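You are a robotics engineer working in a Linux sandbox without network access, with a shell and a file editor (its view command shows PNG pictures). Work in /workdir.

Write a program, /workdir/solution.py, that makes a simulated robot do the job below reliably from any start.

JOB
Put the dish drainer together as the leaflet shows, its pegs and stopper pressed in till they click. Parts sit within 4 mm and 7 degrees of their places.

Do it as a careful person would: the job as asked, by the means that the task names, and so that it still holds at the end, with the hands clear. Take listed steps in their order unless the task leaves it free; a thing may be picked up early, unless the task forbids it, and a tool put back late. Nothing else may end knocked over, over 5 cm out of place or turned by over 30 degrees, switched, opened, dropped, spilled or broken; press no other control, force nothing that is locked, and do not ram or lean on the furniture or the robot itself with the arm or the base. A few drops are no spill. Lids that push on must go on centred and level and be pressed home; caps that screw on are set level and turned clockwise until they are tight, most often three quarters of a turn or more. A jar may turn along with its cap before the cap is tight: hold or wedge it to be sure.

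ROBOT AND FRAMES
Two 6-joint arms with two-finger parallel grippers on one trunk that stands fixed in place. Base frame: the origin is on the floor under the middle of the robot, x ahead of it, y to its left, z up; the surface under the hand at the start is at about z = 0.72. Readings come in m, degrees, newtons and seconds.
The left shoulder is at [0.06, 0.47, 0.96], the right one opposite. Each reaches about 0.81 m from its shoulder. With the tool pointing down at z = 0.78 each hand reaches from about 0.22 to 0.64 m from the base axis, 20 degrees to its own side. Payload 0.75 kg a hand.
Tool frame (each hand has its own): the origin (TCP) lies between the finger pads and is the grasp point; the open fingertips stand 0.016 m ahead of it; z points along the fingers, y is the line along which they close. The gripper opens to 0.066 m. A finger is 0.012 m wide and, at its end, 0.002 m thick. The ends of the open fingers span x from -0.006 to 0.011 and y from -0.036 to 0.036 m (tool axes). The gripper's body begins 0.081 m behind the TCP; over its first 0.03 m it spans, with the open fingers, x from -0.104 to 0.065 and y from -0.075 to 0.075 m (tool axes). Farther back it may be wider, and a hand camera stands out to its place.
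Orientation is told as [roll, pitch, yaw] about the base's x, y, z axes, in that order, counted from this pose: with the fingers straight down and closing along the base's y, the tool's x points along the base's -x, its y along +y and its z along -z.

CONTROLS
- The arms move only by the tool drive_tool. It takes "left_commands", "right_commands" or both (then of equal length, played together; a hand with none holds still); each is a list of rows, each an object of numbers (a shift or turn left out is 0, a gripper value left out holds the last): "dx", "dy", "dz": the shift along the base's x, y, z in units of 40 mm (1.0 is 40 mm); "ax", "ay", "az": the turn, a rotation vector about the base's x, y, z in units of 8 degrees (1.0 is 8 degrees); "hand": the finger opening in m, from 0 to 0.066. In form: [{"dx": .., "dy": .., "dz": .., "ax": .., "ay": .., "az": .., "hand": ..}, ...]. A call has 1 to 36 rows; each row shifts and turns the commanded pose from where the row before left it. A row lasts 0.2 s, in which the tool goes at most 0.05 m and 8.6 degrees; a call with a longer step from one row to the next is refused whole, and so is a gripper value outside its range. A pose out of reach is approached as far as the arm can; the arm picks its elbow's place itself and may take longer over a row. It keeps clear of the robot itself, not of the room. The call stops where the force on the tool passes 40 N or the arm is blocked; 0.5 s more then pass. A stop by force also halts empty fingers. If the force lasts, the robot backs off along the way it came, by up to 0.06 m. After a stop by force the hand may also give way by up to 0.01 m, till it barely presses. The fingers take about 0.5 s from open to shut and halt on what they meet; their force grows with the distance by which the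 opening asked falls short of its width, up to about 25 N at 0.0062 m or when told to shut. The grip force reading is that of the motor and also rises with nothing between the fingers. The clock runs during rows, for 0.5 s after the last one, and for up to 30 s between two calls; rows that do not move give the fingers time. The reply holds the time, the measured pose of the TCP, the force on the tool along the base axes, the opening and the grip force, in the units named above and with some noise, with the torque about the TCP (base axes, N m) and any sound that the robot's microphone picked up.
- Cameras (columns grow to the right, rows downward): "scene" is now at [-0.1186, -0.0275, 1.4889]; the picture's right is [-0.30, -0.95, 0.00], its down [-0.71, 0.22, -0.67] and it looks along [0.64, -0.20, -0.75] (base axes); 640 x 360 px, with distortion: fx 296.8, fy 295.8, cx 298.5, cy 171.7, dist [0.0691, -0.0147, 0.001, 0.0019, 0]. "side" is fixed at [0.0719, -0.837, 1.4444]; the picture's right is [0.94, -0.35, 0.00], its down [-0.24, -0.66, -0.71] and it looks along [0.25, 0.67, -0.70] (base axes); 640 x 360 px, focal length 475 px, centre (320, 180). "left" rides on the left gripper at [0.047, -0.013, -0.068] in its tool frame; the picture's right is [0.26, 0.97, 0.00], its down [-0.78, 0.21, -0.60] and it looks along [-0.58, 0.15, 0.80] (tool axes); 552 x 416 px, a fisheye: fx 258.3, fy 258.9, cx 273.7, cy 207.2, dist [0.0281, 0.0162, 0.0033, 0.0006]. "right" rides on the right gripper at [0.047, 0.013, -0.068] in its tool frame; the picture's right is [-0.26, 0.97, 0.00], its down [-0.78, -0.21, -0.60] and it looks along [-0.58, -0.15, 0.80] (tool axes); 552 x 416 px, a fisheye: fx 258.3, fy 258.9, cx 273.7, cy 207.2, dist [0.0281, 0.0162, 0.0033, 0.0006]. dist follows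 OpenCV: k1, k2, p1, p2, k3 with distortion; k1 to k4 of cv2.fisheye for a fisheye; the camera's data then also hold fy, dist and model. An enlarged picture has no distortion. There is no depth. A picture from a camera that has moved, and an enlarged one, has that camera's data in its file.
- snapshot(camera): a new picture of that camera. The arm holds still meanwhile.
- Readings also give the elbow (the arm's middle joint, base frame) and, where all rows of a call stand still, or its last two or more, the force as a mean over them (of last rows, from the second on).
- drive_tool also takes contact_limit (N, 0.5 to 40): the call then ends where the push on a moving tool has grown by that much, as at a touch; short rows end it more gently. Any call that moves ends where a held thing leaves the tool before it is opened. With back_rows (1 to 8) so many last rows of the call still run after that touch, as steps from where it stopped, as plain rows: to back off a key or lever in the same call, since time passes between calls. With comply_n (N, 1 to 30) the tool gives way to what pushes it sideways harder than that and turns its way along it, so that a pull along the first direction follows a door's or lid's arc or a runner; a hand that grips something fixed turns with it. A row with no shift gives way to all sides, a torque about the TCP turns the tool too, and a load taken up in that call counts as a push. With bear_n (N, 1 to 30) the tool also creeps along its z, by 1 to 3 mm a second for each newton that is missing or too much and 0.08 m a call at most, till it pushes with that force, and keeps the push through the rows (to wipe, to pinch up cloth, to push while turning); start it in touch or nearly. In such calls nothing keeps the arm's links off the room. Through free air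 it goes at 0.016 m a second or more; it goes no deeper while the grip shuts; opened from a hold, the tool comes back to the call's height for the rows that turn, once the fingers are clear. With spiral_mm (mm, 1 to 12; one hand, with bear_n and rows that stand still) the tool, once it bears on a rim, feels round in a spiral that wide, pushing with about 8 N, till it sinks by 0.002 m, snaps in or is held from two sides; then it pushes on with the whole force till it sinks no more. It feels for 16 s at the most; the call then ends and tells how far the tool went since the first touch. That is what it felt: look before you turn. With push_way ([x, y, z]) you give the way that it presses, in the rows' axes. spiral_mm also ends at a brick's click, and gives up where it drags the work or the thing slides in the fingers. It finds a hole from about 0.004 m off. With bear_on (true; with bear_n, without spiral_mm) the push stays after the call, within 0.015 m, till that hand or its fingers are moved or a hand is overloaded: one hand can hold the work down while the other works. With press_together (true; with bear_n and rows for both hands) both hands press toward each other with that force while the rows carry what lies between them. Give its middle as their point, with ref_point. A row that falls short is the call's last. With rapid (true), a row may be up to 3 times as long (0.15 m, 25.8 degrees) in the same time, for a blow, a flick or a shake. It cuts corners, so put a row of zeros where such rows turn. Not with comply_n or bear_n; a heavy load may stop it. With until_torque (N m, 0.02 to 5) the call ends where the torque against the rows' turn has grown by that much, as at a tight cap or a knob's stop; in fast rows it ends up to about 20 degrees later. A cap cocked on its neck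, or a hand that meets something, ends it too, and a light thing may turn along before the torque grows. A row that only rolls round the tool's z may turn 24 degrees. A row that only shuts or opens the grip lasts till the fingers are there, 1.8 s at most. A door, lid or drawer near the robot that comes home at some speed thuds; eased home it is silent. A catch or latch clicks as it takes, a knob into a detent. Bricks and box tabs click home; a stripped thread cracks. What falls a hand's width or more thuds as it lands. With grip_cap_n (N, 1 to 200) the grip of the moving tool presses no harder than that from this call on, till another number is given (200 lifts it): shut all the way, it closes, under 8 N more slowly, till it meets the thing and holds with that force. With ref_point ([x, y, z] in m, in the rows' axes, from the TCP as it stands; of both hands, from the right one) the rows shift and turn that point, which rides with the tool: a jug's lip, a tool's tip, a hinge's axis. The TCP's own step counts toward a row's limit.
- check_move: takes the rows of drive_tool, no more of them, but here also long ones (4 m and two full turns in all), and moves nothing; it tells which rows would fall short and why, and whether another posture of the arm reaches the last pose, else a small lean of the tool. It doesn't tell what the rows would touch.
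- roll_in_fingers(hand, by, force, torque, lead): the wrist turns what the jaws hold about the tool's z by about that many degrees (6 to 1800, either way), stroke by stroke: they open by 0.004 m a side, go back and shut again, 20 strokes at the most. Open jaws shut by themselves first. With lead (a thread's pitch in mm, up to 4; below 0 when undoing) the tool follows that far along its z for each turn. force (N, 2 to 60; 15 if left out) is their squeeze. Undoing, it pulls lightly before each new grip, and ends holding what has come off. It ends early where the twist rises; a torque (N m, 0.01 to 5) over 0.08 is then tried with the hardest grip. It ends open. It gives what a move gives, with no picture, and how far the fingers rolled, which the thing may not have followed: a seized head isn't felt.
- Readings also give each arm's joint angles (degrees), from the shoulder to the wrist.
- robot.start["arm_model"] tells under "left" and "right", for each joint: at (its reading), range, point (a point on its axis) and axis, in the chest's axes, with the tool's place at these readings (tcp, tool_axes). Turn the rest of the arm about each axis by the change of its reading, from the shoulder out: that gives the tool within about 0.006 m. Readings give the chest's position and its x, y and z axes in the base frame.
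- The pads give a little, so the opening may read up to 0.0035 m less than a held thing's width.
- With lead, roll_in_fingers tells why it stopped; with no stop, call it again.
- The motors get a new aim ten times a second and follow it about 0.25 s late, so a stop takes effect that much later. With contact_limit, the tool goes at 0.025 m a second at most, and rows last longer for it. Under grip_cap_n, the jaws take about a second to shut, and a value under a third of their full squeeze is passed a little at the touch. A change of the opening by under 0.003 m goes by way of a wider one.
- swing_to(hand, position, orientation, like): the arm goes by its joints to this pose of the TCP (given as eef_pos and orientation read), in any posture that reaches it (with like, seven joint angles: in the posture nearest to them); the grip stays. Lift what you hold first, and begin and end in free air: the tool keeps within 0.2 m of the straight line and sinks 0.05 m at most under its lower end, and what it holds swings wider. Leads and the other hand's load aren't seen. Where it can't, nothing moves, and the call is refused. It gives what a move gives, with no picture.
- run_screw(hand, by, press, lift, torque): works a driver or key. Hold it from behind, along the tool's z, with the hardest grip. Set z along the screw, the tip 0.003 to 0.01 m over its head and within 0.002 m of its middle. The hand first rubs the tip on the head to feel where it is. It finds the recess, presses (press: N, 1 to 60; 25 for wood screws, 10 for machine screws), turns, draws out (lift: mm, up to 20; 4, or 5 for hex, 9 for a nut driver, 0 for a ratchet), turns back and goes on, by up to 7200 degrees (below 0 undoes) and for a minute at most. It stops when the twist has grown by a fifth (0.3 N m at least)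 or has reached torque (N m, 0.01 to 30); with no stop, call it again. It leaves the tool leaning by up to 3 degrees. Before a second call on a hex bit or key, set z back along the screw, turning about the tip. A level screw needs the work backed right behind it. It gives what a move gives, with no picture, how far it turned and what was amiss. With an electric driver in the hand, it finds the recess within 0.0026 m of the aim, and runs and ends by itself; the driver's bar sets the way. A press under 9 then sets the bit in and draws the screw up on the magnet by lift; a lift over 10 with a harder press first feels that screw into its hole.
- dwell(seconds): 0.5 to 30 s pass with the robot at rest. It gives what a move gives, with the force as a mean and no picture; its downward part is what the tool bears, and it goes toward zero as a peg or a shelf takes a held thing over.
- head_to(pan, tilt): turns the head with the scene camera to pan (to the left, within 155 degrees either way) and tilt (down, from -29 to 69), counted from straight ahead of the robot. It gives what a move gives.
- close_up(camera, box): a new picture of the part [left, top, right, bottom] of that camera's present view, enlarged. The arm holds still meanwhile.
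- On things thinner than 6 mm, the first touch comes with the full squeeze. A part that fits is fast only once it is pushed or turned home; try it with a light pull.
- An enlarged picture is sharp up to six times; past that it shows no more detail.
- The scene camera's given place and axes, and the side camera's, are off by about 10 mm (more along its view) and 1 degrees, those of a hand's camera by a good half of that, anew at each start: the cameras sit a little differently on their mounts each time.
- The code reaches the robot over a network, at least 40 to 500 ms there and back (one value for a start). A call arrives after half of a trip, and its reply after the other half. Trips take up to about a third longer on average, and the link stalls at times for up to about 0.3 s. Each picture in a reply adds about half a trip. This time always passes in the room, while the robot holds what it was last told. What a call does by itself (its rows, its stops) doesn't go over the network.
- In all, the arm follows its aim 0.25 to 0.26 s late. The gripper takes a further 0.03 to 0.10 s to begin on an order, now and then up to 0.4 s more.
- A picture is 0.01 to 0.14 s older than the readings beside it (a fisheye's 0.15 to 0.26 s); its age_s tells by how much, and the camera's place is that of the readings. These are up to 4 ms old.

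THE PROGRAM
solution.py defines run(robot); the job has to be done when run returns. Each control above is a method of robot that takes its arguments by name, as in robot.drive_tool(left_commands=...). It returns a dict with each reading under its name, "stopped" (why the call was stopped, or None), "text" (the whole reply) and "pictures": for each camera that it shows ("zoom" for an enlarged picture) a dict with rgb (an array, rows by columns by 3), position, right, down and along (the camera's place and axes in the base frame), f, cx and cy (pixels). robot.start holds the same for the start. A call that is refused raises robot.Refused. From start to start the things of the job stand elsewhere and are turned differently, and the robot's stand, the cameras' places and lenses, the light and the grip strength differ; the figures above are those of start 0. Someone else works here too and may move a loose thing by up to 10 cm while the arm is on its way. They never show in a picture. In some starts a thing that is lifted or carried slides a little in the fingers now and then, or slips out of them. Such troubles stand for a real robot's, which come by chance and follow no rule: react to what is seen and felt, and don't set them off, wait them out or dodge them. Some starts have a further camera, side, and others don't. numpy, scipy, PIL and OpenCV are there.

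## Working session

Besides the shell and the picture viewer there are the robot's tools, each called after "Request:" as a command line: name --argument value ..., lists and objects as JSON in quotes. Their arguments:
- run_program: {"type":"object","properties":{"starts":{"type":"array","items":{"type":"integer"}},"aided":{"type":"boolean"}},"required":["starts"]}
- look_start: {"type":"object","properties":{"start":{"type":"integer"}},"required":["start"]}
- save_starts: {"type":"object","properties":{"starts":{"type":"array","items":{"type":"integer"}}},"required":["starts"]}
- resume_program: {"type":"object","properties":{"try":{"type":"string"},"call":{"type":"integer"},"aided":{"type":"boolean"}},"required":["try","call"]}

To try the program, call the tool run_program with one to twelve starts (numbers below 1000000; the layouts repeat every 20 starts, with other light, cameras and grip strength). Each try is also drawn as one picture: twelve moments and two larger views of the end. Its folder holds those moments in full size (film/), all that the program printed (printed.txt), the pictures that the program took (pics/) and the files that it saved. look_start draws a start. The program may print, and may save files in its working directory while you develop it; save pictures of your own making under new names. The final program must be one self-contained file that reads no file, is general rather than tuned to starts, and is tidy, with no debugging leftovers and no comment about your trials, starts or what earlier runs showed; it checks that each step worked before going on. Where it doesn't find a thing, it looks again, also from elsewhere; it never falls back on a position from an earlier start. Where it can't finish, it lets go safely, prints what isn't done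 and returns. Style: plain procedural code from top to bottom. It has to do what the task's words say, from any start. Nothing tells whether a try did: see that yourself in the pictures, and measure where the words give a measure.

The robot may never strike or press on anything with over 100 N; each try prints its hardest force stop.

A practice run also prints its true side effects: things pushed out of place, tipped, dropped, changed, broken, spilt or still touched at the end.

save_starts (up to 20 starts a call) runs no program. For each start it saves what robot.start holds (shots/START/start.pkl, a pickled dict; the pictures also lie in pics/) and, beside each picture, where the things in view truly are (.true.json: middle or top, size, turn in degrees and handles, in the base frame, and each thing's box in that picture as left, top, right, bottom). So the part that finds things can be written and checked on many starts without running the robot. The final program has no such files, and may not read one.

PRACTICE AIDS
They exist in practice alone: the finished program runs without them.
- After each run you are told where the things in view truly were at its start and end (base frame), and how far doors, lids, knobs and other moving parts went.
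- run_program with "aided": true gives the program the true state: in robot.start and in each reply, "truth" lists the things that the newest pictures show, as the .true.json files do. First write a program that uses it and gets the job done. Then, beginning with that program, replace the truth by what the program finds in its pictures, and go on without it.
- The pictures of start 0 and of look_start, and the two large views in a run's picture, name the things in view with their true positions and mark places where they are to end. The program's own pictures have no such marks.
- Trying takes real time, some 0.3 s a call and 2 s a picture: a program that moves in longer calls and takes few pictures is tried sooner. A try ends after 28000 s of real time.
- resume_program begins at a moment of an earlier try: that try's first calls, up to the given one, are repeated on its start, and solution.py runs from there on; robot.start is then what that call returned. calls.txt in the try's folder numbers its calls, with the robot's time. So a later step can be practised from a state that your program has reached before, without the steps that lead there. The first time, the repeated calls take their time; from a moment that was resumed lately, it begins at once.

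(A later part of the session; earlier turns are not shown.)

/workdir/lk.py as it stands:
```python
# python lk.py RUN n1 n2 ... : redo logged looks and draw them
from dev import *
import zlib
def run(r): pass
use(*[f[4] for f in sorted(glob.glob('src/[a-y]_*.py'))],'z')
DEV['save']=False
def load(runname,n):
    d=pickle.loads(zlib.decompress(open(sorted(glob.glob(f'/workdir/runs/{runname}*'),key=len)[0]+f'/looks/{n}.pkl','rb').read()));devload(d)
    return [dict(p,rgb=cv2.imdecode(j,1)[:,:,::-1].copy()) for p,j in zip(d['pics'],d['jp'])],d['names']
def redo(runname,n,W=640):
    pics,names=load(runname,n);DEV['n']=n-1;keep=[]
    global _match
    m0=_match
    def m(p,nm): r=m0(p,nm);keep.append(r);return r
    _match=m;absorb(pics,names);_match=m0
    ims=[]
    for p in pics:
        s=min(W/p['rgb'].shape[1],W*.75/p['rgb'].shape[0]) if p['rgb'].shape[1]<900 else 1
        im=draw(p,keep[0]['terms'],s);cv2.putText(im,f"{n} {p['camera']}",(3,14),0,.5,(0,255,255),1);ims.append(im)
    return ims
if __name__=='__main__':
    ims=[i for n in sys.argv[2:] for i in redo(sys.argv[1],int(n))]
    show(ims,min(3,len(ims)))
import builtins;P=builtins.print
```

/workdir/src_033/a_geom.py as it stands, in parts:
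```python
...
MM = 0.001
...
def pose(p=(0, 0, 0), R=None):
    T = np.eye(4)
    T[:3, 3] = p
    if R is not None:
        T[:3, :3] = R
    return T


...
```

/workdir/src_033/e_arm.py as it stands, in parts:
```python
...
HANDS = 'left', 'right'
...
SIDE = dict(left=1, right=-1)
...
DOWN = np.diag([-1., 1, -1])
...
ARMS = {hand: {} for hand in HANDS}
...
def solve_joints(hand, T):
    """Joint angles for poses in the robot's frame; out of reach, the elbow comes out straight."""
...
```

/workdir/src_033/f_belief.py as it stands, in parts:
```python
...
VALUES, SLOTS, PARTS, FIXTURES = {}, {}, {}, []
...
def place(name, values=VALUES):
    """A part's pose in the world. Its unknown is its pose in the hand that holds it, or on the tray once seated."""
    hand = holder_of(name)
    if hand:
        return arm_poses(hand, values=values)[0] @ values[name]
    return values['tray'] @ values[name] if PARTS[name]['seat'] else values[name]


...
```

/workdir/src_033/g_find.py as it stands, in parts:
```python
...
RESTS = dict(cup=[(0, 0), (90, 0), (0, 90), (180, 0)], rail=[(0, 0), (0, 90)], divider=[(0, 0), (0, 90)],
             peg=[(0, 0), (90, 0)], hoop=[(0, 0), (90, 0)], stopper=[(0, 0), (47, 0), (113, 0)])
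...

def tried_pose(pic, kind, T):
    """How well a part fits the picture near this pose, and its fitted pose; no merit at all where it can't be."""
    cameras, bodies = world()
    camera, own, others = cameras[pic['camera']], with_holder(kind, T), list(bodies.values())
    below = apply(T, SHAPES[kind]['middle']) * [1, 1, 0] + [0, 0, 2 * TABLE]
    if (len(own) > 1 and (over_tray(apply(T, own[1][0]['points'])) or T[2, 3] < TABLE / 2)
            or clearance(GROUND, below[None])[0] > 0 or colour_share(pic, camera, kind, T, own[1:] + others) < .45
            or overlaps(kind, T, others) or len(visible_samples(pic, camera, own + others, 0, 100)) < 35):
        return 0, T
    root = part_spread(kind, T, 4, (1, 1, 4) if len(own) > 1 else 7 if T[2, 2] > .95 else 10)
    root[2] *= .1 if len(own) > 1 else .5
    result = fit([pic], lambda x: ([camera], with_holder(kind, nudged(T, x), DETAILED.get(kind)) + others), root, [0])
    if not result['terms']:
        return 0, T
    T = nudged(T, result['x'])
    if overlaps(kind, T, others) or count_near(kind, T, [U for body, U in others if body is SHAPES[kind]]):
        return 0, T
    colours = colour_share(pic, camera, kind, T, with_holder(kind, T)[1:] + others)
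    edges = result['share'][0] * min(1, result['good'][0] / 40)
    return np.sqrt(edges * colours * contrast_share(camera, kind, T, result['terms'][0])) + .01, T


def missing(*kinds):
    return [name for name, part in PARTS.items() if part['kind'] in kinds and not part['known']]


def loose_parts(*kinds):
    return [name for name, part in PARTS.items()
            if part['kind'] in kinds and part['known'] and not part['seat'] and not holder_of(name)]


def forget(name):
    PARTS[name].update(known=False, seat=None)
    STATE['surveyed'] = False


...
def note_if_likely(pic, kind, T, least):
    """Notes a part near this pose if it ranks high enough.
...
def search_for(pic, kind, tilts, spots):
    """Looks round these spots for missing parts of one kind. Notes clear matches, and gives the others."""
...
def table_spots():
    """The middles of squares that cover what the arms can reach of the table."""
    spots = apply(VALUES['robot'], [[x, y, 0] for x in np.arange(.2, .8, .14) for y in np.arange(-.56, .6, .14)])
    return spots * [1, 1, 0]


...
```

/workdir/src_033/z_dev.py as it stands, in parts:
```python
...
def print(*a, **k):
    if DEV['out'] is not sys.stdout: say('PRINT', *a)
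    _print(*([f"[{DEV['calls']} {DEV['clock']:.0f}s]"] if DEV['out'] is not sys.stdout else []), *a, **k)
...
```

```bash
cd /workdir && cat > t8.py <<'EOF'
from lk import *
import lk
G=vars(lk);src=open('src/g_find.py').read();fn=src[src.index('def tried_pose'):src.index('def missing')]
for r in sys.argv[1:]:
    pics,_=load(r,'s1');s=r[-3:]
    for kind in 'divider','hoop':
      for sig in (4,12):
        exec(fn.replace('(1, 1, 4)',f'(1, 1, {sig})'),G)
        load(r,14)
        for h in HANDS: ARMS[h]['q']=solve_joints(h, pose([.33, .6 * SIDE[h], 1.05], DOWN))
        ns=loose_parts(kind);old=[place(n) for n in ns]
        for n in ns: forget(n);VALUES.pop(n)
        spots=[p for p in table_spots() if min(abs(p-T[:3,3])[:2].max() for T in old)<.09]
        doubtful=search_for(pics[0],kind,RESTS[kind][:1],spots)
        for least in (.8,.72,.45):
            for rank,k,T in sorted(doubtful,key=lambda row:-row[0]):
                if missing(kind) and rank>.4: note_if_likely(pics[0],kind,T,least)
        Ts=[place(n) for n in loose_parts(kind)]
        yaws=[np.degrees(np.arctan(T[1,0]/T[0,0] if kind=='divider' else T[0,0]/T[1,0])) for T in Ts]
        s+=f"  {kind[0]}{sig}: n{len(Ts)} yaw {max(yaws,key=abs):+.1f} off {max(min(np.linalg.norm((T-U)[:3,3]) for U in old) for T in Ts)/MM:.1f}"
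    P(s,flush=True)
EOF
ls -d runs/026_* runs/033_* | xargs -n1 basename | xargs -P2 -n12 python t8.py | sort
```

```text
400  d4: n1 yaw +1.0 off 0.0  d12: n1 yaw +1.0 off 0.1  h4: n6 yaw -0.7 off 2.0  h12: n6 yaw -0.6 off 2.3
401  d4: n1 yaw +2.0 off 0.2  d12: n1 yaw +1.8 off 0.3  h4: n6 yaw -0.2 off 1.0  h12: n6 yaw -0.1 off 0.9
402  d4: n1 yaw +1.1 off 0.2  d12: n1 yaw +1.1 off 0.1  h4: n6 yaw -0.9 off 1.3  h12: n6 yaw -0.6 off 1.5
403  d4: n1 yaw +0.4 off 2.2  d12: n1 yaw +0.7 off 1.9  h4: n6 yaw -0.4 off 1.1  h12: n6 yaw -0.3 off 0.7
407  d4: n1 yaw +0.9 off 0.9  d12: n1 yaw +0.9 off 0.9  h4: n6 yaw -1.2 off 0.3  h12: n6 yaw -1.2 off 0.3
408  d4: n1 yaw +1.3 off 0.1  d12: n1 yaw +1.3 off 0.2  h4: n6 yaw -0.8 off 0.8  h12: n6 yaw -1.1 off 2.0
409  d4: n1 yaw +1.4 off 0.8  d12: n1 yaw +1.5 off 0.8  h4: n6 yaw -1.0 off 2.9  h12: n6 yaw -0.9 off 2.9
410  d4: n1 yaw +1.1 off 0.2  d12: n1 yaw +1.2 off 0.2  h4: n6 yaw -0.5 off 0.3  h12: n6 yaw -0.5 off 1.4
412  d4: n1 yaw +6.2 off 0.6  d12: n1 yaw +6.1 off 0.5  h4: n6 yaw -0.6 off 2.0  h12: n6 yaw -0.5 off 0.8
416  d4: n1 yaw +0.7 off 0.2  d12: n1 yaw +0.8 off 0.3  h4: n6 yaw -0.2 off 0.9  h12: n6 yaw -0.5 off 1.3
418  d4: n1 yaw +1.8 off 0.0  d12: n1 yaw +1.9 off 0.1  h4: n6 yaw -0.2 off 1.6  h12: n6 yaw -0.3 off 1.1
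419  d4: n1 yaw +1.3 off 0.0  d12: n1 yaw +1.3 off 0.0  h4: n6 yaw +0.1 off 0.8  h12: n6 yaw +0.1 off 0.7
802  d4: n1 yaw +3.8 off 0.6  d12: n1 yaw +3.8 off 0.2  h4: n6 yaw -1.2 off 0.7  h12: n6 yaw -1.2 off 0.9
803  d4: n1 yaw +0.8 off 0.5  d12: n1 yaw +1.8 off 0.6  h4: n6 yaw -0.6 off 0.9  h12: n6 yaw -0.6 off 0.5
804  d4: n1 yaw +2.4 off 0.5  d12: n1 yaw +2.0 off 0.3  h4: n6 yaw -0.6 off 1.3  h12: n6 yaw -0.7 off 1.1
807  d4: n1 yaw +1.2 off 0.2  d12: n1 yaw +1.2 off 0.2  h4: n6 yaw -0.6 off 0.8  h12: n6 yaw -0.6 off 0.7
808  d4: n1 yaw +1.1 off 0.3  d12: n1 yaw +1.1 off 0.2  h4: n6 yaw +0.3 off 2.1  h12: n6 yaw +0.3 off 3.8
809  d4: n1 yaw +1.2 off 0.3  d12: n1 yaw +0.4 off 1.2  h4: n6 yaw -0.8 off 3.1  h12: n6 yaw -0.8 off 0.8
810  d4: n1 yaw +0.5 off 0.2  d12: n1 yaw +0.5 off 0.2  h4: n6 yaw +0.7 off 2.5  h12: n6 yaw -0.9 off 2.9
812  d4: n1 yaw +5.6 off 0.3  d12: n1 yaw +5.2 off 0.8  h4: n6 yaw -1.1 off 1.4  h12: n6 yaw -1.1 off 2.3
814  d4: n1 yaw +0.8 off 0.1  d12: n1 yaw +0.8 off 0.1  h4: n6 yaw -1.4 off 0.6  h12: n6 yaw -1.4 off 0.8
818  d4: n1 yaw +6.6 off 0.0  d12: n1 yaw +5.2 off 1.4  h4: n6 yaw -0.4 off 1.8  h12: n6 yaw -0.3 off 0.8
824  d4: n1 yaw +6.6 off 2.6  d12: n1 yaw +6.5 off 2.5  h4: n6 yaw -0.6 off 1.0  h12: n6 yaw -0.5 off 0.8
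832  d4: n1 yaw +1.0 off 0.1  d12: n1 yaw +1.1 off 0.1  h4: n6 yaw -0.8 off 1.9  h12: n6 yaw -0.8 off 2.0
```

```bash
cd /workdir && cat src/[a-k]_*.py > solution.py && cp solution.py final_034.py && awk 'length>120' solution.py; diff final_031.py solution.py; grep -n "open(\|pickle\|DEV\b\|truth" solution.py; python -c "import solution; print('imports fine')"
```

```text
1191a1192,1199
> def closed_share(pic, camera, T):
>     """How smooth a cup looks round the middle of its upper side: its walls are smooth, and its mouth is not."""
>     body = SHAPES['cup']
>     ring = circle(21 * MM, apply(T, body['points'])[:, 2].max(), apply(T, body['middle'])[:2], 60)
>     brightness = hues_at(pic, project(pic, apply(inv(camera), ring)))[0]
>     return np.mean(abs(np.diff(np.log(brightness))) < .03)
> 
> 
1209c1217,1220
<     return (fitting.sum() / max(len(fitting), 1)) ** (.5 if kind == 'peg' and T[2, 2] < .95 else 1)
---
>     share = fitting.sum() / max(len(fitting), 1)
>     if kind == 'cup' and T[2, 2] < .8:
>         return share * closed_share(term['pic'], camera, T)
>     return share ** (.5 if kind == 'peg' and T[2, 2] < .95 else 1)
2003c2014
<     way_back = [(ARMS[hand]['q'] + clear) / 2, clear, first, first]
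---
>     way_back = [(ARMS[hand]['q'] + clear) / 2, *(first + (clear - first) * s for s in (1, .55, .15, .03, 0, 0))]
2205c2216
<     slant, trim, probe, landings = steady_slant(hand, place(name)[:3, 3]), np.zeros(6), np.zeros(3), []
---
>     slant, trim, probe, dip, landings = steady_slant(hand, place(name)[:3, 3]), np.zeros(6), np.zeros(3), 5 * MM, []
2210c2221
<         come_down(-5 * MM, probe)
---
>         come_down(-dip, probe)
2214a2226
>         dip = min(dip + max(0, landings[-1][2] - depth - MM) / 2, 10 * MM)
imports fine
```

Request:
run_program --starts '[900,901,905,906,911,913,915,916,917,919,904,912]'

```text
start 900: the program ran to its end; ended at 1026 s after 546 calls; force stops 0; side effects: none; picture: runs/034_start900/film.png
truly, at the start (base frame, m): bamboo rail middle [0.255, 0.155, 0.742], turned -96.0 degrees; bamboo rail middle [0.522, -0.369, 0.742], turned 3.0 degrees; plate hoop middle [0.352, 0.2, 0.779], turned -90.0 degrees; plate hoop middle [0.39, 0.2, 0.779], turned -90.0 degrees; plate hoop middle [0.428, 0.2, 0.779], turned -90.0 degrees; plate hoop middle [0.466, 0.2, 0.779], turned -90.0 degrees; plate hoop middle [0.504, 0.2, 0.779], turned -90.0 degrees; plate hoop middle [0.542, 0.2, 0.779], turned -90.0 degrees; cutlery cup middle [0.431, -0.511, 0.773], turned 48.0 degrees; cup divider middle [0.385, -0.325, 0.786], turned -90.0 degrees; glass peg middle [0.52, -0.425, 0.792], turned -90.0 degrees; glass peg middle [0.46, -0.425, 0.792], turned -90.0 degrees; glass peg middle [0.4, -0.425, 0.792], turned -90.0 degrees; drain stopper middle [0.32, -0.511, 0.734], turned -139.0 degrees; oak work board middle [0.395, -0.08, 0.735], turned -90.0 degrees; drainer base middle [0.435, -0.08, 0.742], turned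 -90.0 degrees
truly, at the end (base frame, m): bamboo rail middle [0.457, -0.04, 0.747], turned -90.0 degrees; bamboo rail middle [0.357, -0.04, 0.747], turned -90.0 degrees; plate hoop middle [0.407, -0.122, 0.784], turned -180.0 degrees; plate hoop middle [0.407, -0.088, 0.784], turned -180.0 degrees; plate hoop middle [0.407, -0.021, 0.784], turned 0.0 degrees; plate hoop middle [0.407, -0.057, 0.784], turned 0.0 degrees; plate hoop middle [0.407, 0.01, 0.784], turned 0.0 degrees; plate hoop middle [0.407, 0.043, 0.784], turned 0.0 degrees; cutlery cup middle [0.472, -0.196, 0.782], turned 90.0 degrees; cup divider middle [0.472, -0.196, 0.795], turned -90.0 degrees; glass peg middle [0.513, -0.04, 0.797], turned -45.0 degrees; glass peg middle [0.513, 0.04, 0.797], turned -90.0 degrees; glass peg middle [0.513, -0.12, 0.797], turned -31.0 degrees; drain stopper middle [0.365, -0.196, 0.751], turned -110.0 degrees
The dish drainer is put together.

start 901: the program ran to its end; ended at 938 s after 567 calls; force stops 0; side effects: none; picture: runs/034_start901/film.png
truly, at the start (base frame, m): bamboo rail middle [0.32, 0.155, 0.742], turned -87.0 degrees; bamboo rail middle [0.32, -0.115, 0.742], turned -92.0 degrees; plate hoop middle [0.402, 0.3, 0.779], turned -90.0 degrees; plate hoop middle [0.44, 0.3, 0.779], turned -90.0 degrees; plate hoop middle [0.478, 0.3, 0.779], turned -90.0 degrees; plate hoop middle [0.516, 0.3, 0.779], turned -90.0 degrees; plate hoop middle [0.554, 0.3, 0.779], turned -90.0 degrees; plate hoop middle [0.592, 0.3, 0.779], turned -90.0 degrees; cutlery cup middle [0.518, -0.239, 0.777], turned -61.0 degrees; cup divider middle [0.435, -0.225, 0.786], turned -90.0 degrees; glass peg middle [0.57, -0.325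, 0.792], turned -90.0 degrees; glass peg middle [0.51, -0.325, 0.792], turned -90.0 degrees; glass peg middle [0.45, -0.325, 0.792], turned -90.0 degrees; drain stopper middle [0.285, -0.345, 0.744], turned 24.0 degrees; drainer base middle [0.485, 0.02, 0.742], turned -90.0 degrees; oak work board middle [0.445, 0.02, 0.735], turned -90.0 degrees
truly, at the end (base frame, m): bamboo rail middle [0.407, 0.06, 0.747], turned -90.0 degrees; bamboo rail middle [0.507, 0.061, 0.747], turned -90.0 degrees; plate hoop middle [0.457, 0.008, 0.784], turned 0.0 degrees; plate hoop middle [0.458, 0.043, 0.784], turned 0.0 degrees; plate hoop middle [0.457, -0.026, 0.784], turned 0.0 degrees; plate hoop middle [0.457, 0.075, 0.784], turned 0.0 degrees; plate hoop middle [0.457, 0.112, 0.784], turned 0.0 degrees; plate hoop middle [0.457, 0.147, 0.784], turned 0.0 degrees; cutlery cup middle [0.522, -0.096, 0.782], turned -90.0 degrees; cup divider middle [0.522, -0.096, 0.795], turned -90.0 degrees; glass peg middle [0.564, 0.06, 0.797], turned -102.0 degrees; glass peg middle [0.563, 0.14, 0.797], turned -89.0 degrees; glass peg middle [0.563, -0.02, 0.797], turned -117.0 degrees; drain stopper middle [0.416, -0.096, 0.751], turned 70.0 degrees
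The dish drainer is put together.

start 905: the program ran to its end; ended at 1180 s after 626 calls; force stops 0; side effects: none; picture: runs/034_start905/film.png
truly, at the start (base frame, m): bamboo rail middle [0.346, 0.267, 0.742], turned 75.0 degrees; bamboo rail middle [0.37, -0.115, 0.742], turned -92.0 degrees; plate hoop middle [0.452, 0.3, 0.779], turned -90.0 degrees; plate hoop middle [0.49, 0.3, 0.779], turned -90.0 degrees; plate hoop middle [0.528, 0.3, 0.779], turned -90.0 degrees; plate hoop middle [0.566, 0.3, 0.779], turned -90.0 degrees; plate hoop middle [0.604, 0.3, 0.779], turned -90.0 degrees; plate hoop middle [0.642, 0.3, 0.779], turned -90.0 degrees; cutlery cup middle [0.561, -0.41, 0.773], turned 147.0 degrees; cup divider middle [0.485, -0.225, 0.786], turned -90.0 degrees; glass peg middle [0.62, -0.325, 0.792], turned -90.0 degrees; glass peg middle [0.56, -0.325, 0.792], turned -90.0 degrees; glass peg middle [0.5, -0.325, 0.792], turned -90.0 degrees; drain stopper middle [0.35, -0.289, 0.744], turned -29.0 degrees; oak work board middle [0.495, 0.02, 0.735], turned -90.0 degrees; drainer base middle [0.535, 0.02, 0.742], turned -90.0 degrees
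truly, at the end (base frame, m): bamboo rail middle [0.457, 0.06, 0.747], turned 90.0 degrees; bamboo rail middle [0.557, 0.061, 0.747], turned -90.0 degrees; plate hoop middle [0.506, 0.076, 0.784], turned 1.0 degrees; plate hoop middle [0.507, 0.043, 0.784], turned 1.0 degrees; plate hoop middle [0.508, -0.025, 0.784], turned 1.0 degrees; plate hoop middle [0.507, 0.009, 0.784], turned 1.0 degrees; plate hoop middle [0.506, 0.11, 0.784], turned 1.0 degrees; plate hoop middle [0.506, 0.145, 0.784], turned 1.0 degrees; cutlery cup middle [0.572, -0.096, 0.782], turned 90.0 degrees; cup divider middle [0.572, -0.097, 0.795], turned 90.0 degrees; glass peg middle [0.612, -0.02, 0.797], turned -104.0 degrees; glass peg middle [0.613, 0.141, 0.797], turned -6.0 degrees; glass peg middle [0.613, 0.061, 0.797], turned 120.0 degrees; drain stopper middle [0.465, -0.096, 0.751], turned 2.0 degrees
The dish drainer is put together.

start 906: the program ran to its end; ended at 1337 s after 638 calls; force stops 0; side effects: none; picture: runs/034_start906/film.png
truly, at the start (base frame, m): bamboo rail middle [0.307, 0.07, 0.732], turned -87.0 degrees; bamboo rail middle [0.376, -0.078, 0.742], turned 98.0 degrees; plate hoop middle [0.452, 0.3, 0.779], turned -90.0 degrees; plate hoop middle [0.49, 0.3, 0.779], turned -90.0 degrees; plate hoop middle [0.528, 0.3, 0.779], turned -90.0 degrees; plate hoop middle [0.566, 0.3, 0.779], turned -90.0 degrees; plate hoop middle [0.604, 0.3, 0.779], turned -90.0 degrees; plate hoop middle [0.642, 0.3, 0.779], turned -90.0 degrees; cutlery cup middle [0.642, -0.248, 0.777], turned -108.0 degrees; cup divider middle [0.485, -0.225, 0.786], turned -90.0 degrees; glass peg middle [0.62, -0.325, 0.792], turned -90.0 degrees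; glass peg middle [0.56, -0.325, 0.792], turned -90.0 degrees; glass peg middle [0.5, -0.325, 0.792], turned -90.0 degrees; drain stopper middle [0.313, -0.236, 0.734], turned 2.0 degrees; oak work board middle [0.495, 0.02, 0.735], turned -90.0 degrees; drainer base middle [0.535, 0.02, 0.742], turned -90.0 degrees
truly, at the end (base frame, m): bamboo rail middle [0.557, 0.06, 0.747], turned -90.0 degrees; bamboo rail middle [0.457, 0.06, 0.747], turned 90.0 degrees; plate hoop middle [0.508, 0.009, 0.784], turned 0.0 degrees; plate hoop middle [0.508, 0.041, 0.784], turned 0.0 degrees; plate hoop middle [0.507, -0.028, 0.784], turned 0.0 degrees; plate hoop middle [0.508, 0.077, 0.784], turned 0.0 degrees; plate hoop middle [0.507, 0.109, 0.784], turned 0.0 degrees; plate hoop middle [0.507, 0.144, 0.784], turned 180.0 degrees; cutlery cup middle [0.572, -0.096, 0.782], turned -90.0 degrees; cup divider middle [0.572, -0.096, 0.795], turned 90.0 degrees; glass peg middle [0.613, -0.02, 0.797], turned -89.0 degrees; glass peg middle [0.614, 0.14, 0.797], turned 12.0 degrees; glass peg middle [0.613, 0.06, 0.797], turned -125.0 degrees; drain stopper middle [0.465, -0.096, 0.751], turned 16.0 degrees
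Trouble: the right hand's camera does not make out its fingers and the tray
Trouble: the right hand's camera does not make out its fingers and the tray
The dish drainer is put together.

start 911: the program ran to its end; ended at 1019 s after 624 calls; force stops 0; side effects: none; picture: runs/034_start911/film.png
truly, at the start (base frame, m): bamboo rail middle [0.305, 0.229, 0.742], turned -98.0 degrees; bamboo rail middle [0.287, -0.214, 0.742], turned 107.0 degrees; plate hoop middle [0.402, 0.3, 0.779], turned -90.0 degrees; plate hoop middle [0.44, 0.3, 0.779], turned -90.0 degrees; plate hoop middle [0.478, 0.3, 0.779], turned -90.0 degrees; plate hoop middle [0.516, 0.3, 0.779], turned -90.0 degrees; plate hoop middle [0.554, 0.3, 0.779], turned -90.0 degrees; plate hoop middle [0.592, 0.3, 0.779], turned -90.0 degrees; cutlery cup middle [0.574, -0.227, 0.777], turned -5.0 degrees; cup divider middle [0.435, -0.225, 0.786], turned -90.0 degrees; glass peg middle [0.57, -0.325, 0.792], turned -90.0 degrees; glass peg middle [0.51, -0.325, 0.792], turned -90.0 degrees; glass peg middle [0.45, -0.325, 0.792], turned -90.0 degrees; drain stopper middle [0.296, -0.032, 0.744], turned -175.0 degrees; oak work board middle [0.445, 0.02, 0.735], turned -90.0 degrees; drainer base middle [0.485, 0.02, 0.742], turned -90.0 degrees
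truly, at the end (base frame, m): bamboo rail middle [0.407, 0.059, 0.747], turned -90.0 degrees; bamboo rail middle [0.507, 0.059, 0.747], turned 90.0 degrees; plate hoop middle [0.457, 0.044, 0.784], turned 0.0 degrees; plate hoop middle [0.457, 0.074, 0.784], turned 0.0 degrees; plate hoop middle [0.457, -0.027, 0.784], turned 0.0 degrees; plate hoop middle [0.457, 0.112, 0.784], turned 0.0 degrees; plate hoop middle [0.457, 0.007, 0.784], turned 0.0 degrees; plate hoop middle [0.456, 0.146, 0.784], turned 180.0 degrees; cutlery cup middle [0.522, -0.096, 0.782], turned -90.0 degrees; cup divider middle [0.522, -0.096, 0.795], turned -90.0 degrees; glass peg middle [0.563, 0.06, 0.797], turned -87.0 degrees; glass peg middle [0.563, 0.14, 0.797], turned -43.0 degrees; glass peg middle [0.563, -0.021, 0.797], turned -102.0 degrees; drain stopper middle [0.415, -0.096, 0.751], turned 155.0 degrees
Trouble: the right arm was stopped: stopped in row 11 (right hand): the held thing left the tool; the commanded pose is now the measured one
Trouble: the cup 1 is not where it was
The dish drainer is put together.

start 913: the program ran to its end; ended at 955 s after 568 calls; force stops 0; side effects: none; picture: runs/034_start913/film.png
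truly, at the start (base frame, m): bamboo rail middle [0.284, 0.185, 0.742], turned 72.0 degrees; bamboo rail middle [0.282, -0.123, 0.742], turned 85.0 degrees; plate hoop middle [0.402, 0.3, 0.779], turned -90.0 degrees; plate hoop middle [0.44, 0.3, 0.779], turned -90.0 degrees; plate hoop middle [0.478, 0.3, 0.779], turned -90.0 degrees; plate hoop middle [0.516, 0.3, 0.779], turned -90.0 degrees; plate hoop middle [0.554, 0.3, 0.779], turned -90.0 degrees; plate hoop middle [0.592, 0.3, 0.779], turned -90.0 degrees; cutlery cup middle [0.647, -0.282, 0.767], turned 2.0 degrees; cup divider middle [0.435, -0.225, 0.786], turned -90.0 degrees; glass peg middle [0.57, -0.325, 0.792], turned -90.0 degrees; glass peg middle [0.51, -0.325, 0.792], turned -90.0 degrees; glass peg middle [0.45, -0.325, 0.792], turned -90.0 degrees; drain stopper middle [0.293, -0.338, 0.744], turned -73.0 degrees; oak work board middle [0.445, 0.02, 0.735], turned -90.0 degrees; drainer base middle [0.485, 0.02, 0.742], turned -90.0 degrees
truly, at the end (base frame, m): bamboo rail middle [0.407, 0.06, 0.747], turned 90.0 degrees; bamboo rail middle [0.507, 0.061, 0.747], turned 90.0 degrees; plate hoop middle [0.456, 0.007, 0.784], turned 0.0 degrees; plate hoop middle [0.457, 0.041, 0.784], turned 0.0 degrees; plate hoop middle [0.457, 0.075, 0.784], turned 0.0 degrees; plate hoop middle [0.457, -0.027, 0.784], turned 0.0 degrees; plate hoop middle [0.457, 0.113, 0.784], turned 0.0 degrees; plate hoop middle [0.457, 0.145, 0.784], turned 1.0 degrees; cutlery cup middle [0.522, -0.096, 0.782], turned -90.0 degrees; cup divider middle [0.522, -0.095, 0.795], turned -90.0 degrees; glass peg middle [0.563, 0.06, 0.797], turned 4.0 degrees; glass peg middle [0.563, 0.14, 0.797], turned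 -61.0 degrees; glass peg middle [0.563, -0.02, 0.797], turned -12.0 degrees; drain stopper middle [0.415, -0.096, 0.751], turned -43.0 degrees
The dish drainer is put together.

start 915: the program ran to its end; ended at 1383 s after 606 calls; force stops 0; side effects: none; picture: runs/034_start915/film.png
truly, at the start (base frame, m): bamboo rail middle [0.319, 0.132, 0.742], turned 94.0 degrees; bamboo rail middle [0.326, -0.155, 0.742], turned -82.0 degrees; plate hoop middle [0.402, 0.3, 0.779], turned -90.0 degrees; plate hoop middle [0.44, 0.3, 0.779], turned -90.0 degrees; plate hoop middle [0.478, 0.3, 0.779], turned -90.0 degrees; plate hoop middle [0.516, 0.3, 0.779], turned -90.0 degrees; plate hoop middle [0.554, 0.3, 0.779], turned -90.0 degrees; plate hoop middle [0.592, 0.3, 0.779], turned -90.0 degrees; cutlery cup middle [0.558, -0.416, 0.773], turned 164.0 degrees; cup divider middle [0.435, -0.225, 0.786], turned -90.0 degrees; glass peg middle [0.57, -0.325, 0.792], turned -90.0 degrees; glass peg middle [0.51, -0.325, 0.792], turned -90.0 degrees; glass peg middle [0.45, -0.325, 0.792], turned -90.0 degrees; drain stopper middle [0.662, -0.314, 0.734], turned -2.0 degrees; oak work board middle [0.445, 0.02, 0.735], turned -90.0 degrees; drainer base middle [0.485, 0.02, 0.742], turned -90.0 degrees
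truly, at the end (base frame, m): bamboo rail middle [0.406, 0.059, 0.747], turned 90.0 degrees; bamboo rail middle [0.507, 0.06, 0.747], turned -90.0 degrees; plate hoop middle [0.457, 0.01, 0.784], turned 1.0 degrees; plate hoop middle [0.457, 0.04, 0.784], turned 1.0 degrees; plate hoop middle [0.457, 0.11, 0.784], turned -179.0 degrees; plate hoop middle [0.457, -0.026, 0.784], turned 1.0 degrees; plate hoop middle [0.456, 0.077, 0.784], turned 1.0 degrees; plate hoop middle [0.456, 0.143, 0.784], turned 1.0 degrees; cutlery cup middle [0.521, -0.097, 0.782], turned 90.0 degrees; cup divider middle [0.521, -0.097, 0.795], turned -90.0 degrees; glass peg middle [0.562, 0.14, 0.797], turned 84.0 degrees; glass peg middle [0.563, -0.021, 0.797], turned -103.0 degrees; glass peg middle [0.563, 0.059, 0.797], turned 48.0 degrees; drain stopper middle [0.415, -0.097, 0.751], turned 147.0 degrees
Trouble: the left arm was stopped: stopped in row 12 (left hand): the held thing left the tool; the commanded pose is now the measured one
The dish drainer is put together.

start 916: the program ran to its end; ended at 1117 s after 566 calls; force stops 0; side effects: none; picture: runs/034_start916/film.png
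truly, at the start (base frame, m): bamboo rail middle [0.244, 0.279, 0.742], turned 91.0 degrees; bamboo rail middle [0.27, -0.065, 0.742], turned -92.0 degrees; plate hoop middle [0.352, 0.35, 0.779], turned -90.0 degrees; plate hoop middle [0.39, 0.35, 0.779], turned -90.0 degrees; plate hoop middle [0.428, 0.35, 0.779], turned -90.0 degrees; plate hoop middle [0.466, 0.35, 0.779], turned -90.0 degrees; plate hoop middle [0.504, 0.35, 0.779], turned -90.0 degrees; plate hoop middle [0.542, 0.35, 0.779], turned -90.0 degrees; cutlery cup middle [0.421, -0.369, 0.772], turned -65.0 degrees; cup divider middle [0.385, -0.175, 0.786], turned -90.0 degrees; glass peg middle [0.52, -0.275, 0.792], turned -90.0 degrees; glass peg middle [0.46, -0.275, 0.792], turned -90.0 degrees; glass peg middle [0.4, -0.275, 0.792], turned -90.0 degrees; drain stopper middle [0.29, -0.333, 0.737], turned 95.0 degrees; oak work board middle [0.395, 0.07, 0.735], turned -90.0 degrees; drainer base middle [0.435, 0.07, 0.742], turned -90.0 degrees
truly, at the end (base frame, m): bamboo rail middle [0.457, 0.111, 0.747], turned 90.0 degrees; bamboo rail middle [0.357, 0.111, 0.747], turned -90.0 degrees; plate hoop middle [0.407, 0.025, 0.784], turned 0.0 degrees; plate hoop middle [0.406, 0.059, 0.784], turned 0.0 degrees; plate hoop middle [0.407, 0.096, 0.784], turned 0.0 degrees; plate hoop middle [0.407, 0.127, 0.784], turned 0.0 degrees; plate hoop middle [0.407, 0.163, 0.784], turned 0.0 degrees; plate hoop middle [0.407, 0.198, 0.784], turned 0.0 degrees; cutlery cup middle [0.472, -0.046, 0.782], turned -90.0 degrees; cup divider middle [0.472, -0.046, 0.795], turned -90.0 degrees; glass peg middle [0.513, 0.11, 0.797], turned -105.0 degrees; glass peg middle [0.513, 0.03, 0.798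], turned -32.0 degrees; glass peg middle [0.513, 0.191, 0.797], turned 75.0 degrees; drain stopper middle [0.365, -0.046, 0.751], turned -117.0 degrees
The dish drainer is put together.

start 917: the program ran to its end; ended at 1139 s after 593 calls; force stops 0; side effects: none; picture: runs/034_start917/film.png
truly, at the start (base frame, m): bamboo rail middle [0.32, 0.105, 0.742], turned -87.0 degrees; bamboo rail middle [0.37, -0.337, 0.742], turned 81.0 degrees; plate hoop middle [0.402, 0.25, 0.779], turned -90.0 degrees; plate hoop middle [0.44, 0.25, 0.779], turned -90.0 degrees; plate hoop middle [0.478, 0.25, 0.779], turned -90.0 degrees; plate hoop middle [0.516, 0.25, 0.779], turned -90.0 degrees; plate hoop middle [0.554, 0.25, 0.779], turned -90.0 degrees; plate hoop middle [0.592, 0.25, 0.779], turned -90.0 degrees; cutlery cup middle [0.541, -0.467, 0.773], turned 12.0 degrees; cup divider middle [0.435, -0.275, 0.786], turned -90.0 degrees; glass peg middle [0.57, -0.375, 0.792], turned -90.0 degrees; glass peg middle [0.51, -0.375, 0.792], turned -90.0 degrees; glass peg middle [0.45, -0.375, 0.792], turned -90.0 degrees; drain stopper middle [0.306, -0.35, 0.744], turned -122.0 degrees; drainer base middle [0.485, -0.03, 0.742], turned -90.0 degrees; oak work board middle [0.445, -0.03, 0.735], turned -90.0 degrees
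truly, at the end (base frame, m): bamboo rail middle [0.407, 0.01, 0.747], turned -90.0 degrees; bamboo rail middle [0.507, 0.01, 0.747], turned 90.0 degrees; plate hoop middle [0.458, -0.073, 0.784], turned -180.0 degrees; plate hoop middle [0.458, 0.026, 0.784], turned 1.0 degrees; plate hoop middle [0.457, -0.043, 0.784], turned 0.0 degrees; plate hoop middle [0.457, -0.007, 0.784], turned 0.0 degrees; plate hoop middle [0.458, 0.059, 0.784], turned 0.0 degrees; plate hoop middle [0.458, 0.095, 0.784], turned -180.0 degrees; cutlery cup middle [0.522, -0.146, 0.782], turned 90.0 degrees; cup divider middle [0.522, -0.146, 0.795], turned -90.0 degrees; glass peg middle [0.563, 0.01, 0.797], turned -90.0 degrees; glass peg middle [0.563, 0.09, 0.797], turned -122.0 degrees; glass peg middle [0.563, -0.07, 0.797], turned -28.0 degrees; drain stopper middle [0.415, -0.146, 0.751], turned -84.0 degrees
Trouble: the stopper 1 has been moved
The dish drainer is put together.

start 919: the program ran to its end; ended at 943 s after 563 calls; force stops 0; side effects: none; picture: runs/034_start919/film.png
truly, at the start (base frame, m): bamboo rail middle [0.241, 0.33, 0.742], turned -91.0 degrees; bamboo rail middle [0.258, -0.126, 0.742], turned 108.0 degrees; plate hoop middle [0.352, 0.35, 0.779], turned -90.0 degrees; plate hoop middle [0.39, 0.35, 0.779], turned -90.0 degrees; plate hoop middle [0.428, 0.35, 0.779], turned -90.0 degrees; plate hoop middle [0.466, 0.35, 0.779], turned -90.0 degrees; plate hoop middle [0.504, 0.35, 0.779], turned -90.0 degrees; plate hoop middle [0.542, 0.35, 0.779], turned -90.0 degrees; cutlery cup middle [0.597, -0.302, 0.767], turned 161.0 degrees; cup divider middle [0.385, -0.175, 0.786], turned -90.0 degrees; glass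 peg middle [0.52, -0.275, 0.792], turned -90.0 degrees; glass peg middle [0.46, -0.275, 0.792], turned -90.0 degrees; glass peg middle [0.4, -0.275, 0.792], turned -90.0 degrees; drain stopper middle [0.445, -0.156, 0.744], turned 128.0 degrees; oak work board middle [0.395, 0.07, 0.735], turned -90.0 degrees; drainer base middle [0.435, 0.07, 0.742], turned -90.0 degrees
truly, at the end (base frame, m): bamboo rail middle [0.457, 0.11, 0.747], turned -90.0 degrees; bamboo rail middle [0.357, 0.11, 0.747], turned 90.0 degrees; plate hoop middle [0.406, 0.025, 0.784], turned 0.0 degrees; plate hoop middle [0.407, 0.057, 0.784], turned 1.0 degrees; plate hoop middle [0.407, 0.092, 0.784], turned 1.0 degrees; plate hoop middle [0.406, 0.125, 0.784], turned 1.0 degrees; plate hoop middle [0.407, 0.161, 0.784], turned 1.0 degrees; plate hoop middle [0.406, 0.193, 0.784], turned 1.0 degrees; cutlery cup middle [0.471, -0.046, 0.782], turned 90.0 degrees; cup divider middle [0.471, -0.047, 0.795], turned -90.0 degrees; glass peg middle [0.513, 0.11, 0.797], turned 2.0 degrees; glass peg middle [0.513, 0.03, 0.797], turned -32.0 degrees; glass peg middle [0.513, 0.19, 0.797], turned -17.0 degrees; drain stopper middle [0.365, -0.046, 0.751], turned -7.0 degrees
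The dish drainer is put together.

start 904: the program ran to its end; ended at 1052 s after 596 calls; force stops 0; side effects: none; picture: runs/034_start904/film.png
truly, at the start (base frame, m): bamboo rail middle [0.373, 0.347, 0.742], turned 92.0 degrees; bamboo rail middle [0.37, -0.065, 0.742], turned -92.0 degrees; plate hoop middle [0.452, 0.35, 0.779], turned -90.0 degrees; plate hoop middle [0.49, 0.35, 0.779], turned -90.0 degrees; plate hoop middle [0.528, 0.35, 0.779], turned -90.0 degrees; plate hoop middle [0.566, 0.35, 0.779], turned -90.0 degrees; plate hoop middle [0.604, 0.35, 0.779], turned -90.0 degrees; plate hoop middle [0.642, 0.35, 0.779], turned -90.0 degrees; cutlery cup middle [0.413, -0.359, 0.773], turned 61.0 degrees; cup divider middle [0.485, -0.175, 0.786], turned -90.0 degrees; glass peg middle [0.62, -0.275, 0.792], turned -90.0 degrees; glass peg middle [0.56, -0.275, 0.792], turned -90.0 degrees; glass peg middle [0.5, -0.275, 0.792], turned -90.0 degrees; drain stopper middle [0.308, -0.213, 0.734], turned -162.0 degrees; oak work board middle [0.495, 0.07, 0.735], turned -90.0 degrees; drainer base middle [0.535, 0.07, 0.742], turned -90.0 degrees
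truly, at the end (base frame, m): bamboo rail middle [0.457, 0.11, 0.747], turned 90.0 degrees; bamboo rail middle [0.557, 0.111, 0.747], turned -90.0 degrees; plate hoop middle [0.507, 0.13, 0.784], turned 1.0 degrees; plate hoop middle [0.507, 0.023, 0.784], turned 1.0 degrees; plate hoop middle [0.507, 0.093, 0.784], turned 0.0 degrees; plate hoop middle [0.508, 0.059, 0.784], turned 1.0 degrees; plate hoop middle [0.507, 0.164, 0.784], turned 1.0 degrees; plate hoop middle [0.507, 0.193, 0.784], turned -179.0 degrees; cutlery cup middle [0.572, -0.045, 0.782], turned -90.0 degrees; cup divider middle [0.573, -0.044, 0.795], turned -90.0 degrees; glass peg middle [0.614, 0.031, 0.797], turned -121.0 degrees; glass peg middle [0.613, 0.111, 0.797], turned -62.0 degrees; glass peg middle [0.613, 0.191, 0.798], turned -5.0 degrees; drain stopper middle [0.466, -0.046, 0.751], turned -87.0 degrees
The dish drainer is put together.

start 912: the program ran to its end; ended at 1162 s after 653 calls; force stops 0; side effects: none; picture: runs/034_start912/film.png
truly, at the start (base frame, m): bamboo rail middle [0.383, 0.138, 0.742], turned -99.0 degrees; bamboo rail middle [0.396, -0.268, 0.742], turned 78.0 degrees; plate hoop middle [0.502, 0.3, 0.779], turned -90.0 degrees; plate hoop middle [0.54, 0.3, 0.779], turned -90.0 degrees; plate hoop middle [0.578, 0.3, 0.779], turned -90.0 degrees; plate hoop middle [0.616, 0.3, 0.779], turned -90.0 degrees; plate hoop middle [0.654, 0.3, 0.779], turned -90.0 degrees; plate hoop middle [0.692, 0.3, 0.779], turned -90.0 degrees; cutlery cup middle [0.768, -0.284, 0.767], turned 43.0 degrees; cup divider middle [0.535, -0.225, 0.786], turned -90.0 degrees; glass peg middle [0.67, -0.325, 0.792], turned -90.0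 degrees; glass peg middle [0.61, -0.325, 0.792], turned -90.0 degrees; glass peg middle [0.55, -0.325, 0.792], turned -90.0 degrees; drain stopper middle [0.695, -0.391, 0.736], turned 105.0 degrees; oak work board middle [0.545, 0.02, 0.735], turned -90.0 degrees; drainer base middle [0.585, 0.02, 0.742], turned -90.0 degrees
truly, at the end (base frame, m): bamboo rail middle [0.469, 0.07, 0.747], turned 91.0 degrees; bamboo rail middle [0.569, 0.073, 0.747], turned 91.0 degrees; plate hoop middle [0.52, 0.02, 0.784], turned 2.0 degrees; plate hoop middle [0.52, -0.012, 0.784], turned 2.0 degrees; plate hoop middle [0.518, 0.087, 0.784], turned 2.0 degrees; plate hoop middle [0.52, 0.054, 0.784], turned -178.0 degrees; plate hoop middle [0.517, 0.122, 0.784], turned -178.0 degrees; plate hoop middle [0.517, 0.159, 0.784], turned -178.0 degrees; cutlery cup middle [0.587, -0.083, 0.782], turned 91.0 degrees; cup divider middle [0.586, -0.083, 0.795], turned -89.0 degrees; glass peg middle [0.626, -0.006, 0.797], turned -88.0 degrees; glass peg middle [0.623, 0.154, 0.797], turned 30.0 degrees; glass peg middle [0.625, 0.074, 0.797], turned -88.0 degrees; drain stopper middle [0.48, -0.085, 0.751], turned 160.0 degrees
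The dish drainer is put together.
```

```bash
cd /workdir && cmp solution.py final_034.py && echo same && wc solution.py && ls src && ls runs | tail -15 && cat runs/034_start906/printed.txt | head -50
```

```text
same
  2499  15826 117080 solution.py
a_geom.py
b_shape.py
c_models.py
d_vision.py
e_arm.py
f_belief.py
g_find.py
h_plan.py
i_choose.py
j_act.py
k_run.py
z_dev.py
033_start818
033_start824
033_start832
034_start900
034_start901
034_start904
034_start905
034_start906
034_start911
034_start912
034_start913
034_start915
034_start916
034_start917
034_start919
Trouble: the right hand's camera does not make out its fingers and the tray
Trouble: the right hand's camera does not make out its fingers and the tray
The dish drainer is put together.
```

```bash
cd /workdir && grep -n "^def " solution.py | head -200
```

```text
29:def unit(v):
34:def rot(v):
39:def rotvec(R):
48:def pose(p=(0, 0, 0), R=None):
56:def turned(v):
60:def inv(T):
64:def apply(T, P):
68:def nudged(T, x):
73:def shifted(T, d):
77:def raised(T, height):
81:def backed(T, distance):
86:def difference(A, B):
91:def angle(a, b):
95:def turn_between(a, b):
100:def spread(*groups):
116:def box(centre, size):
121:def circle(r, z, centre=(0, 0), n=32):
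126:def lathe(profile, centre=(0, 0), n=32):
130:def rounded(sx, sy, r, z, centre=(0, 0), n=6):
140:def samples_along(a, b, step, *rest):
146:def marks(loop, kind, inside, step=2 * MM, normal=EZ):
155:def outline(points, kind, step=2 * MM):
168:def surface(solids, step):
180:def shape(solids, edges=(), step=5 * MM, blur=.1 * MM, slack=.3 * MM):
191:def blocked(body, eye, points, reach, grow):
216:def clearance(body, points, far=.03):
227:def tube(path, radius, kind, n=16, step=2 * MM):
255:def walls(centre, length, width, thick, top):
265:def collar(centre, outer, inner, top):
270:def tray_shape():
279:def stopper_shape(*kinds):
285:def rail_shape(kind=LIGHT):
291:def hoop_shape(kind=PLAIN):
297:def peg_shape():
303:def cup_shape():
311:def divider_shape(kind=PLAIN):
317:def finger_shape(side):
328:def palm_shape(side):
355:def camera_pose(pic):
360:def project(pic, P):
381:def in_picture(pic, uv, margin=4):
389:def hues(rgb):
396:def smoothed(pic):
402:def thinned(rows, most):
406:def is_mark(rows):
410:def visible_samples(pic, camera, things, k, most):
434:def view_motions(scene, n, wanted):
444:def edge_terms(pics, cameras, things, motions, most):
465:def edge_offsets(term, radius):
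492:def dark_dots(pic, shrink):
501:def edge_layers(rgb, kind):
509:def edges_by_heading(layer):
518:def edge_maps(pic, kind, shrink):
537:def map_scores(term, steps, shrink):
550:def rough_search(terms, x):
569:def fit(pics, scene, root, wanted, rough=True, start=None):
604:def weakest_way(terms):
612:def worth(result):
616:def slid_along(pics, scene, root, wanted, result):
633:def mosaic(tiles):
670:def about(axis, a):
681:def shoulder(hand):
685:def chain(hand, q):
699:def jacobian(hand, q):
704:def solve_joints(hand, T):
717:def loads(hand, q):
728:def lead(hand, q, way):
735:def read_pose(reply, hand):
740:def take_readings(reply):
754:def swing(hand, q):
765:def send(hand, aims, opening=None):
788:def follow(hand, path, opening=None, trims=0):
796:def relax(hand):
801:def joint_line(hand, a, b, pace=1.0):
820:def pose_spread(shift, turn, lever=(0, 0, 0)):
827:def doubt(name, root):
831:def believe(name, value, root):
842:def corrected(x):
850:def doubt_hand(hand):
859:def start_beliefs(start):
872:def joint_errors(hand, q, values):
877:def arm_poses(hand, q=None, values=VALUES):
884:def tool_pose(hand, q=None):
888:def joints_for(hand, T):
896:def holder_of(name):
900:def place(name, values=VALUES):
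908:def ground_gap(points, far=.03):
914:def hand_bodies(hand, tool, opening):
919:def world(values=VALUES):
933:def let_time_pass():
948:def note_creep(hand, pic):
958:def take_picture(camera, points=None):
978:def setting(pics, names):
1004:def allowance(names):
1009:def match(pics, names):
1036:def accept(result):
1042:def absorb(pics, names):
1077:def kind_of(name):
1081:def corners(name, margin=0.0):
1087:def part_spread(kind, T, shift, turn, point=None):
1097:def doubt_part(name, shift, turn):
1103:def resting_poses(kind, tilt, step):
1112:def with_holder(kind, T, body=None):
1117:def shows_teal(pic, camera, spot):
1123:def likely_poses(pic, kind, body, poses, spots, shrink):
1142:def over_tray(points):
1146:def inner_points(kind):
1151:def overlaps(kind, T, bodies, share=.15):
1156:def lowered(kind, T, eye):
1167:def count_near(kind, T, poses):
1175:def hues_at(pic, uv):
1179:def colour_share(pic, camera, kind, T, others):
1192:def closed_share(pic, camera, T):
1200:def contrast_share(camera, kind, T, term):
1223:def tried_pose(pic, kind, T):
1245:def missing(*kinds):
1249:def loose_parts(*kinds):
1254:def forget(name):
1259:def refute(name):
1265:def note_part(name, T, pic):
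1278:def note_if_likely(pic, kind, T, least):
1290:def search_for(pic, kind, tilts, spots):
1308:def find_parts(pic, spots, fallen):
1321:def table_spots():
1327:def survey_picture():
1335:def find_leaflet(pic):
1344:def find_tray(pic):
1374:def grips(point, across, approach, depth, width, gap, cost, skew=(0, 0, 0), bear=0):
1389:def leaning(axis, tilt):
1393:def round_grips(places, tilts, roll=0, bear=0):
1399:def finger_room(kind, grip):
1406:def all_grips(kind):
1464:def alike(kind, T):
1472:def cloud_of(bodies):
1476:def obstacles(*left_out):
1482:def gap_between(bodies, cloud, far=.03):
1493:def hand_gap(hand, tool, opening, cloud):
1500:def platform_gap(hand, tool):
1506:def strain(hand, tools):
1516:def station(hand, stage, held, poses, rise, cloud, margin=0.0):
1526:def crowding(stop, g, k):
1540:def best_pose(stop, g):
1550:def best_grips(stations, most=1, limit=30.0):
1566:def moving_bodies(hand, q, opening):
1573:def find_path(hand, goal, opening):
1616:def eased(hand, path):
1622:def travel(hand, goal, opening=None):
1634:def straight_line(hand, start, goal, step):
1644:def glide(hand, goal, step=8 * MM):
1649:def rest_pose(hand):
1653:def park(hand):
1658:def busy_space(hand, tools):
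1663:def is_near(bodies, cloud):
1667:def make_way(hand, tools):
1674:def watch(hand, points, tool):
1724:def part_in(seat):
1728:def nearest_alike(kind, goal, T):
1735:def bearers(seat):
1740:def seat_pose(seat):
1753:def neighbours(name):
1761:def lift_height(name):
1768:def source_station(hand, name, *left_out):
1774:def seat_station(hand, held, name, seat):
1782:def meeting_poses(kind):
1789:def spare_poses(kind, tilts, cloud):
1804:def spare_station(hand, held, name):
1814:def best_relay(giver, firsts, name, seat, tilt):
1848:def spin_of(stop, g):
1853:def choose_relay(giver, firsts, name, seat):
1862:def choose_hindrance(names):
1875:def choose_pickup(seat):
1904:def holes_off(pic, name):
1918:def settle(name):
1930:def try_turns(pics, names):
1944:def see(name, cameras, helpers=(), points=None):
1979:def see_loose(name, cameras, helpers=()):
1986:def is_holding(hand):
1991:def see_held(hand, cameras, helpers=(), points=None, slip=(.2, .5)):
1999:def set_fingers(hand, opening):
2004:def peck(hand, start, goal, back, step, trim=np.zeros(6)):
2019:def pick_up(hand, name, grip, spin):
2072:def let_go(hand):
2080:def put_down(hand, T):
2094:def held_grip(hand):
2098:def set_aside(hand):
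2108:def hand_over(giver, relay):
2117:def misfit(name, seat):
2123:def sits_well(name, seat):
2128:def tool_over(name, seat, height):
2133:def push(hand, goal, force):
2142:def press_home(hand, name, seat):
2159:def draw_tray_nearer(hand, name, seat):
2168:def landmarks(seat):
2173:def steady_slant(hand, point):
2182:def insert(hand, name, seat, goal):
2238:def note_seated(name, seat, T):
2243:def leave_in_seat(hand, name, seat, cameras):
2266:def calibrate(hand):
2280:def survey():
2299:def get_ready():
```

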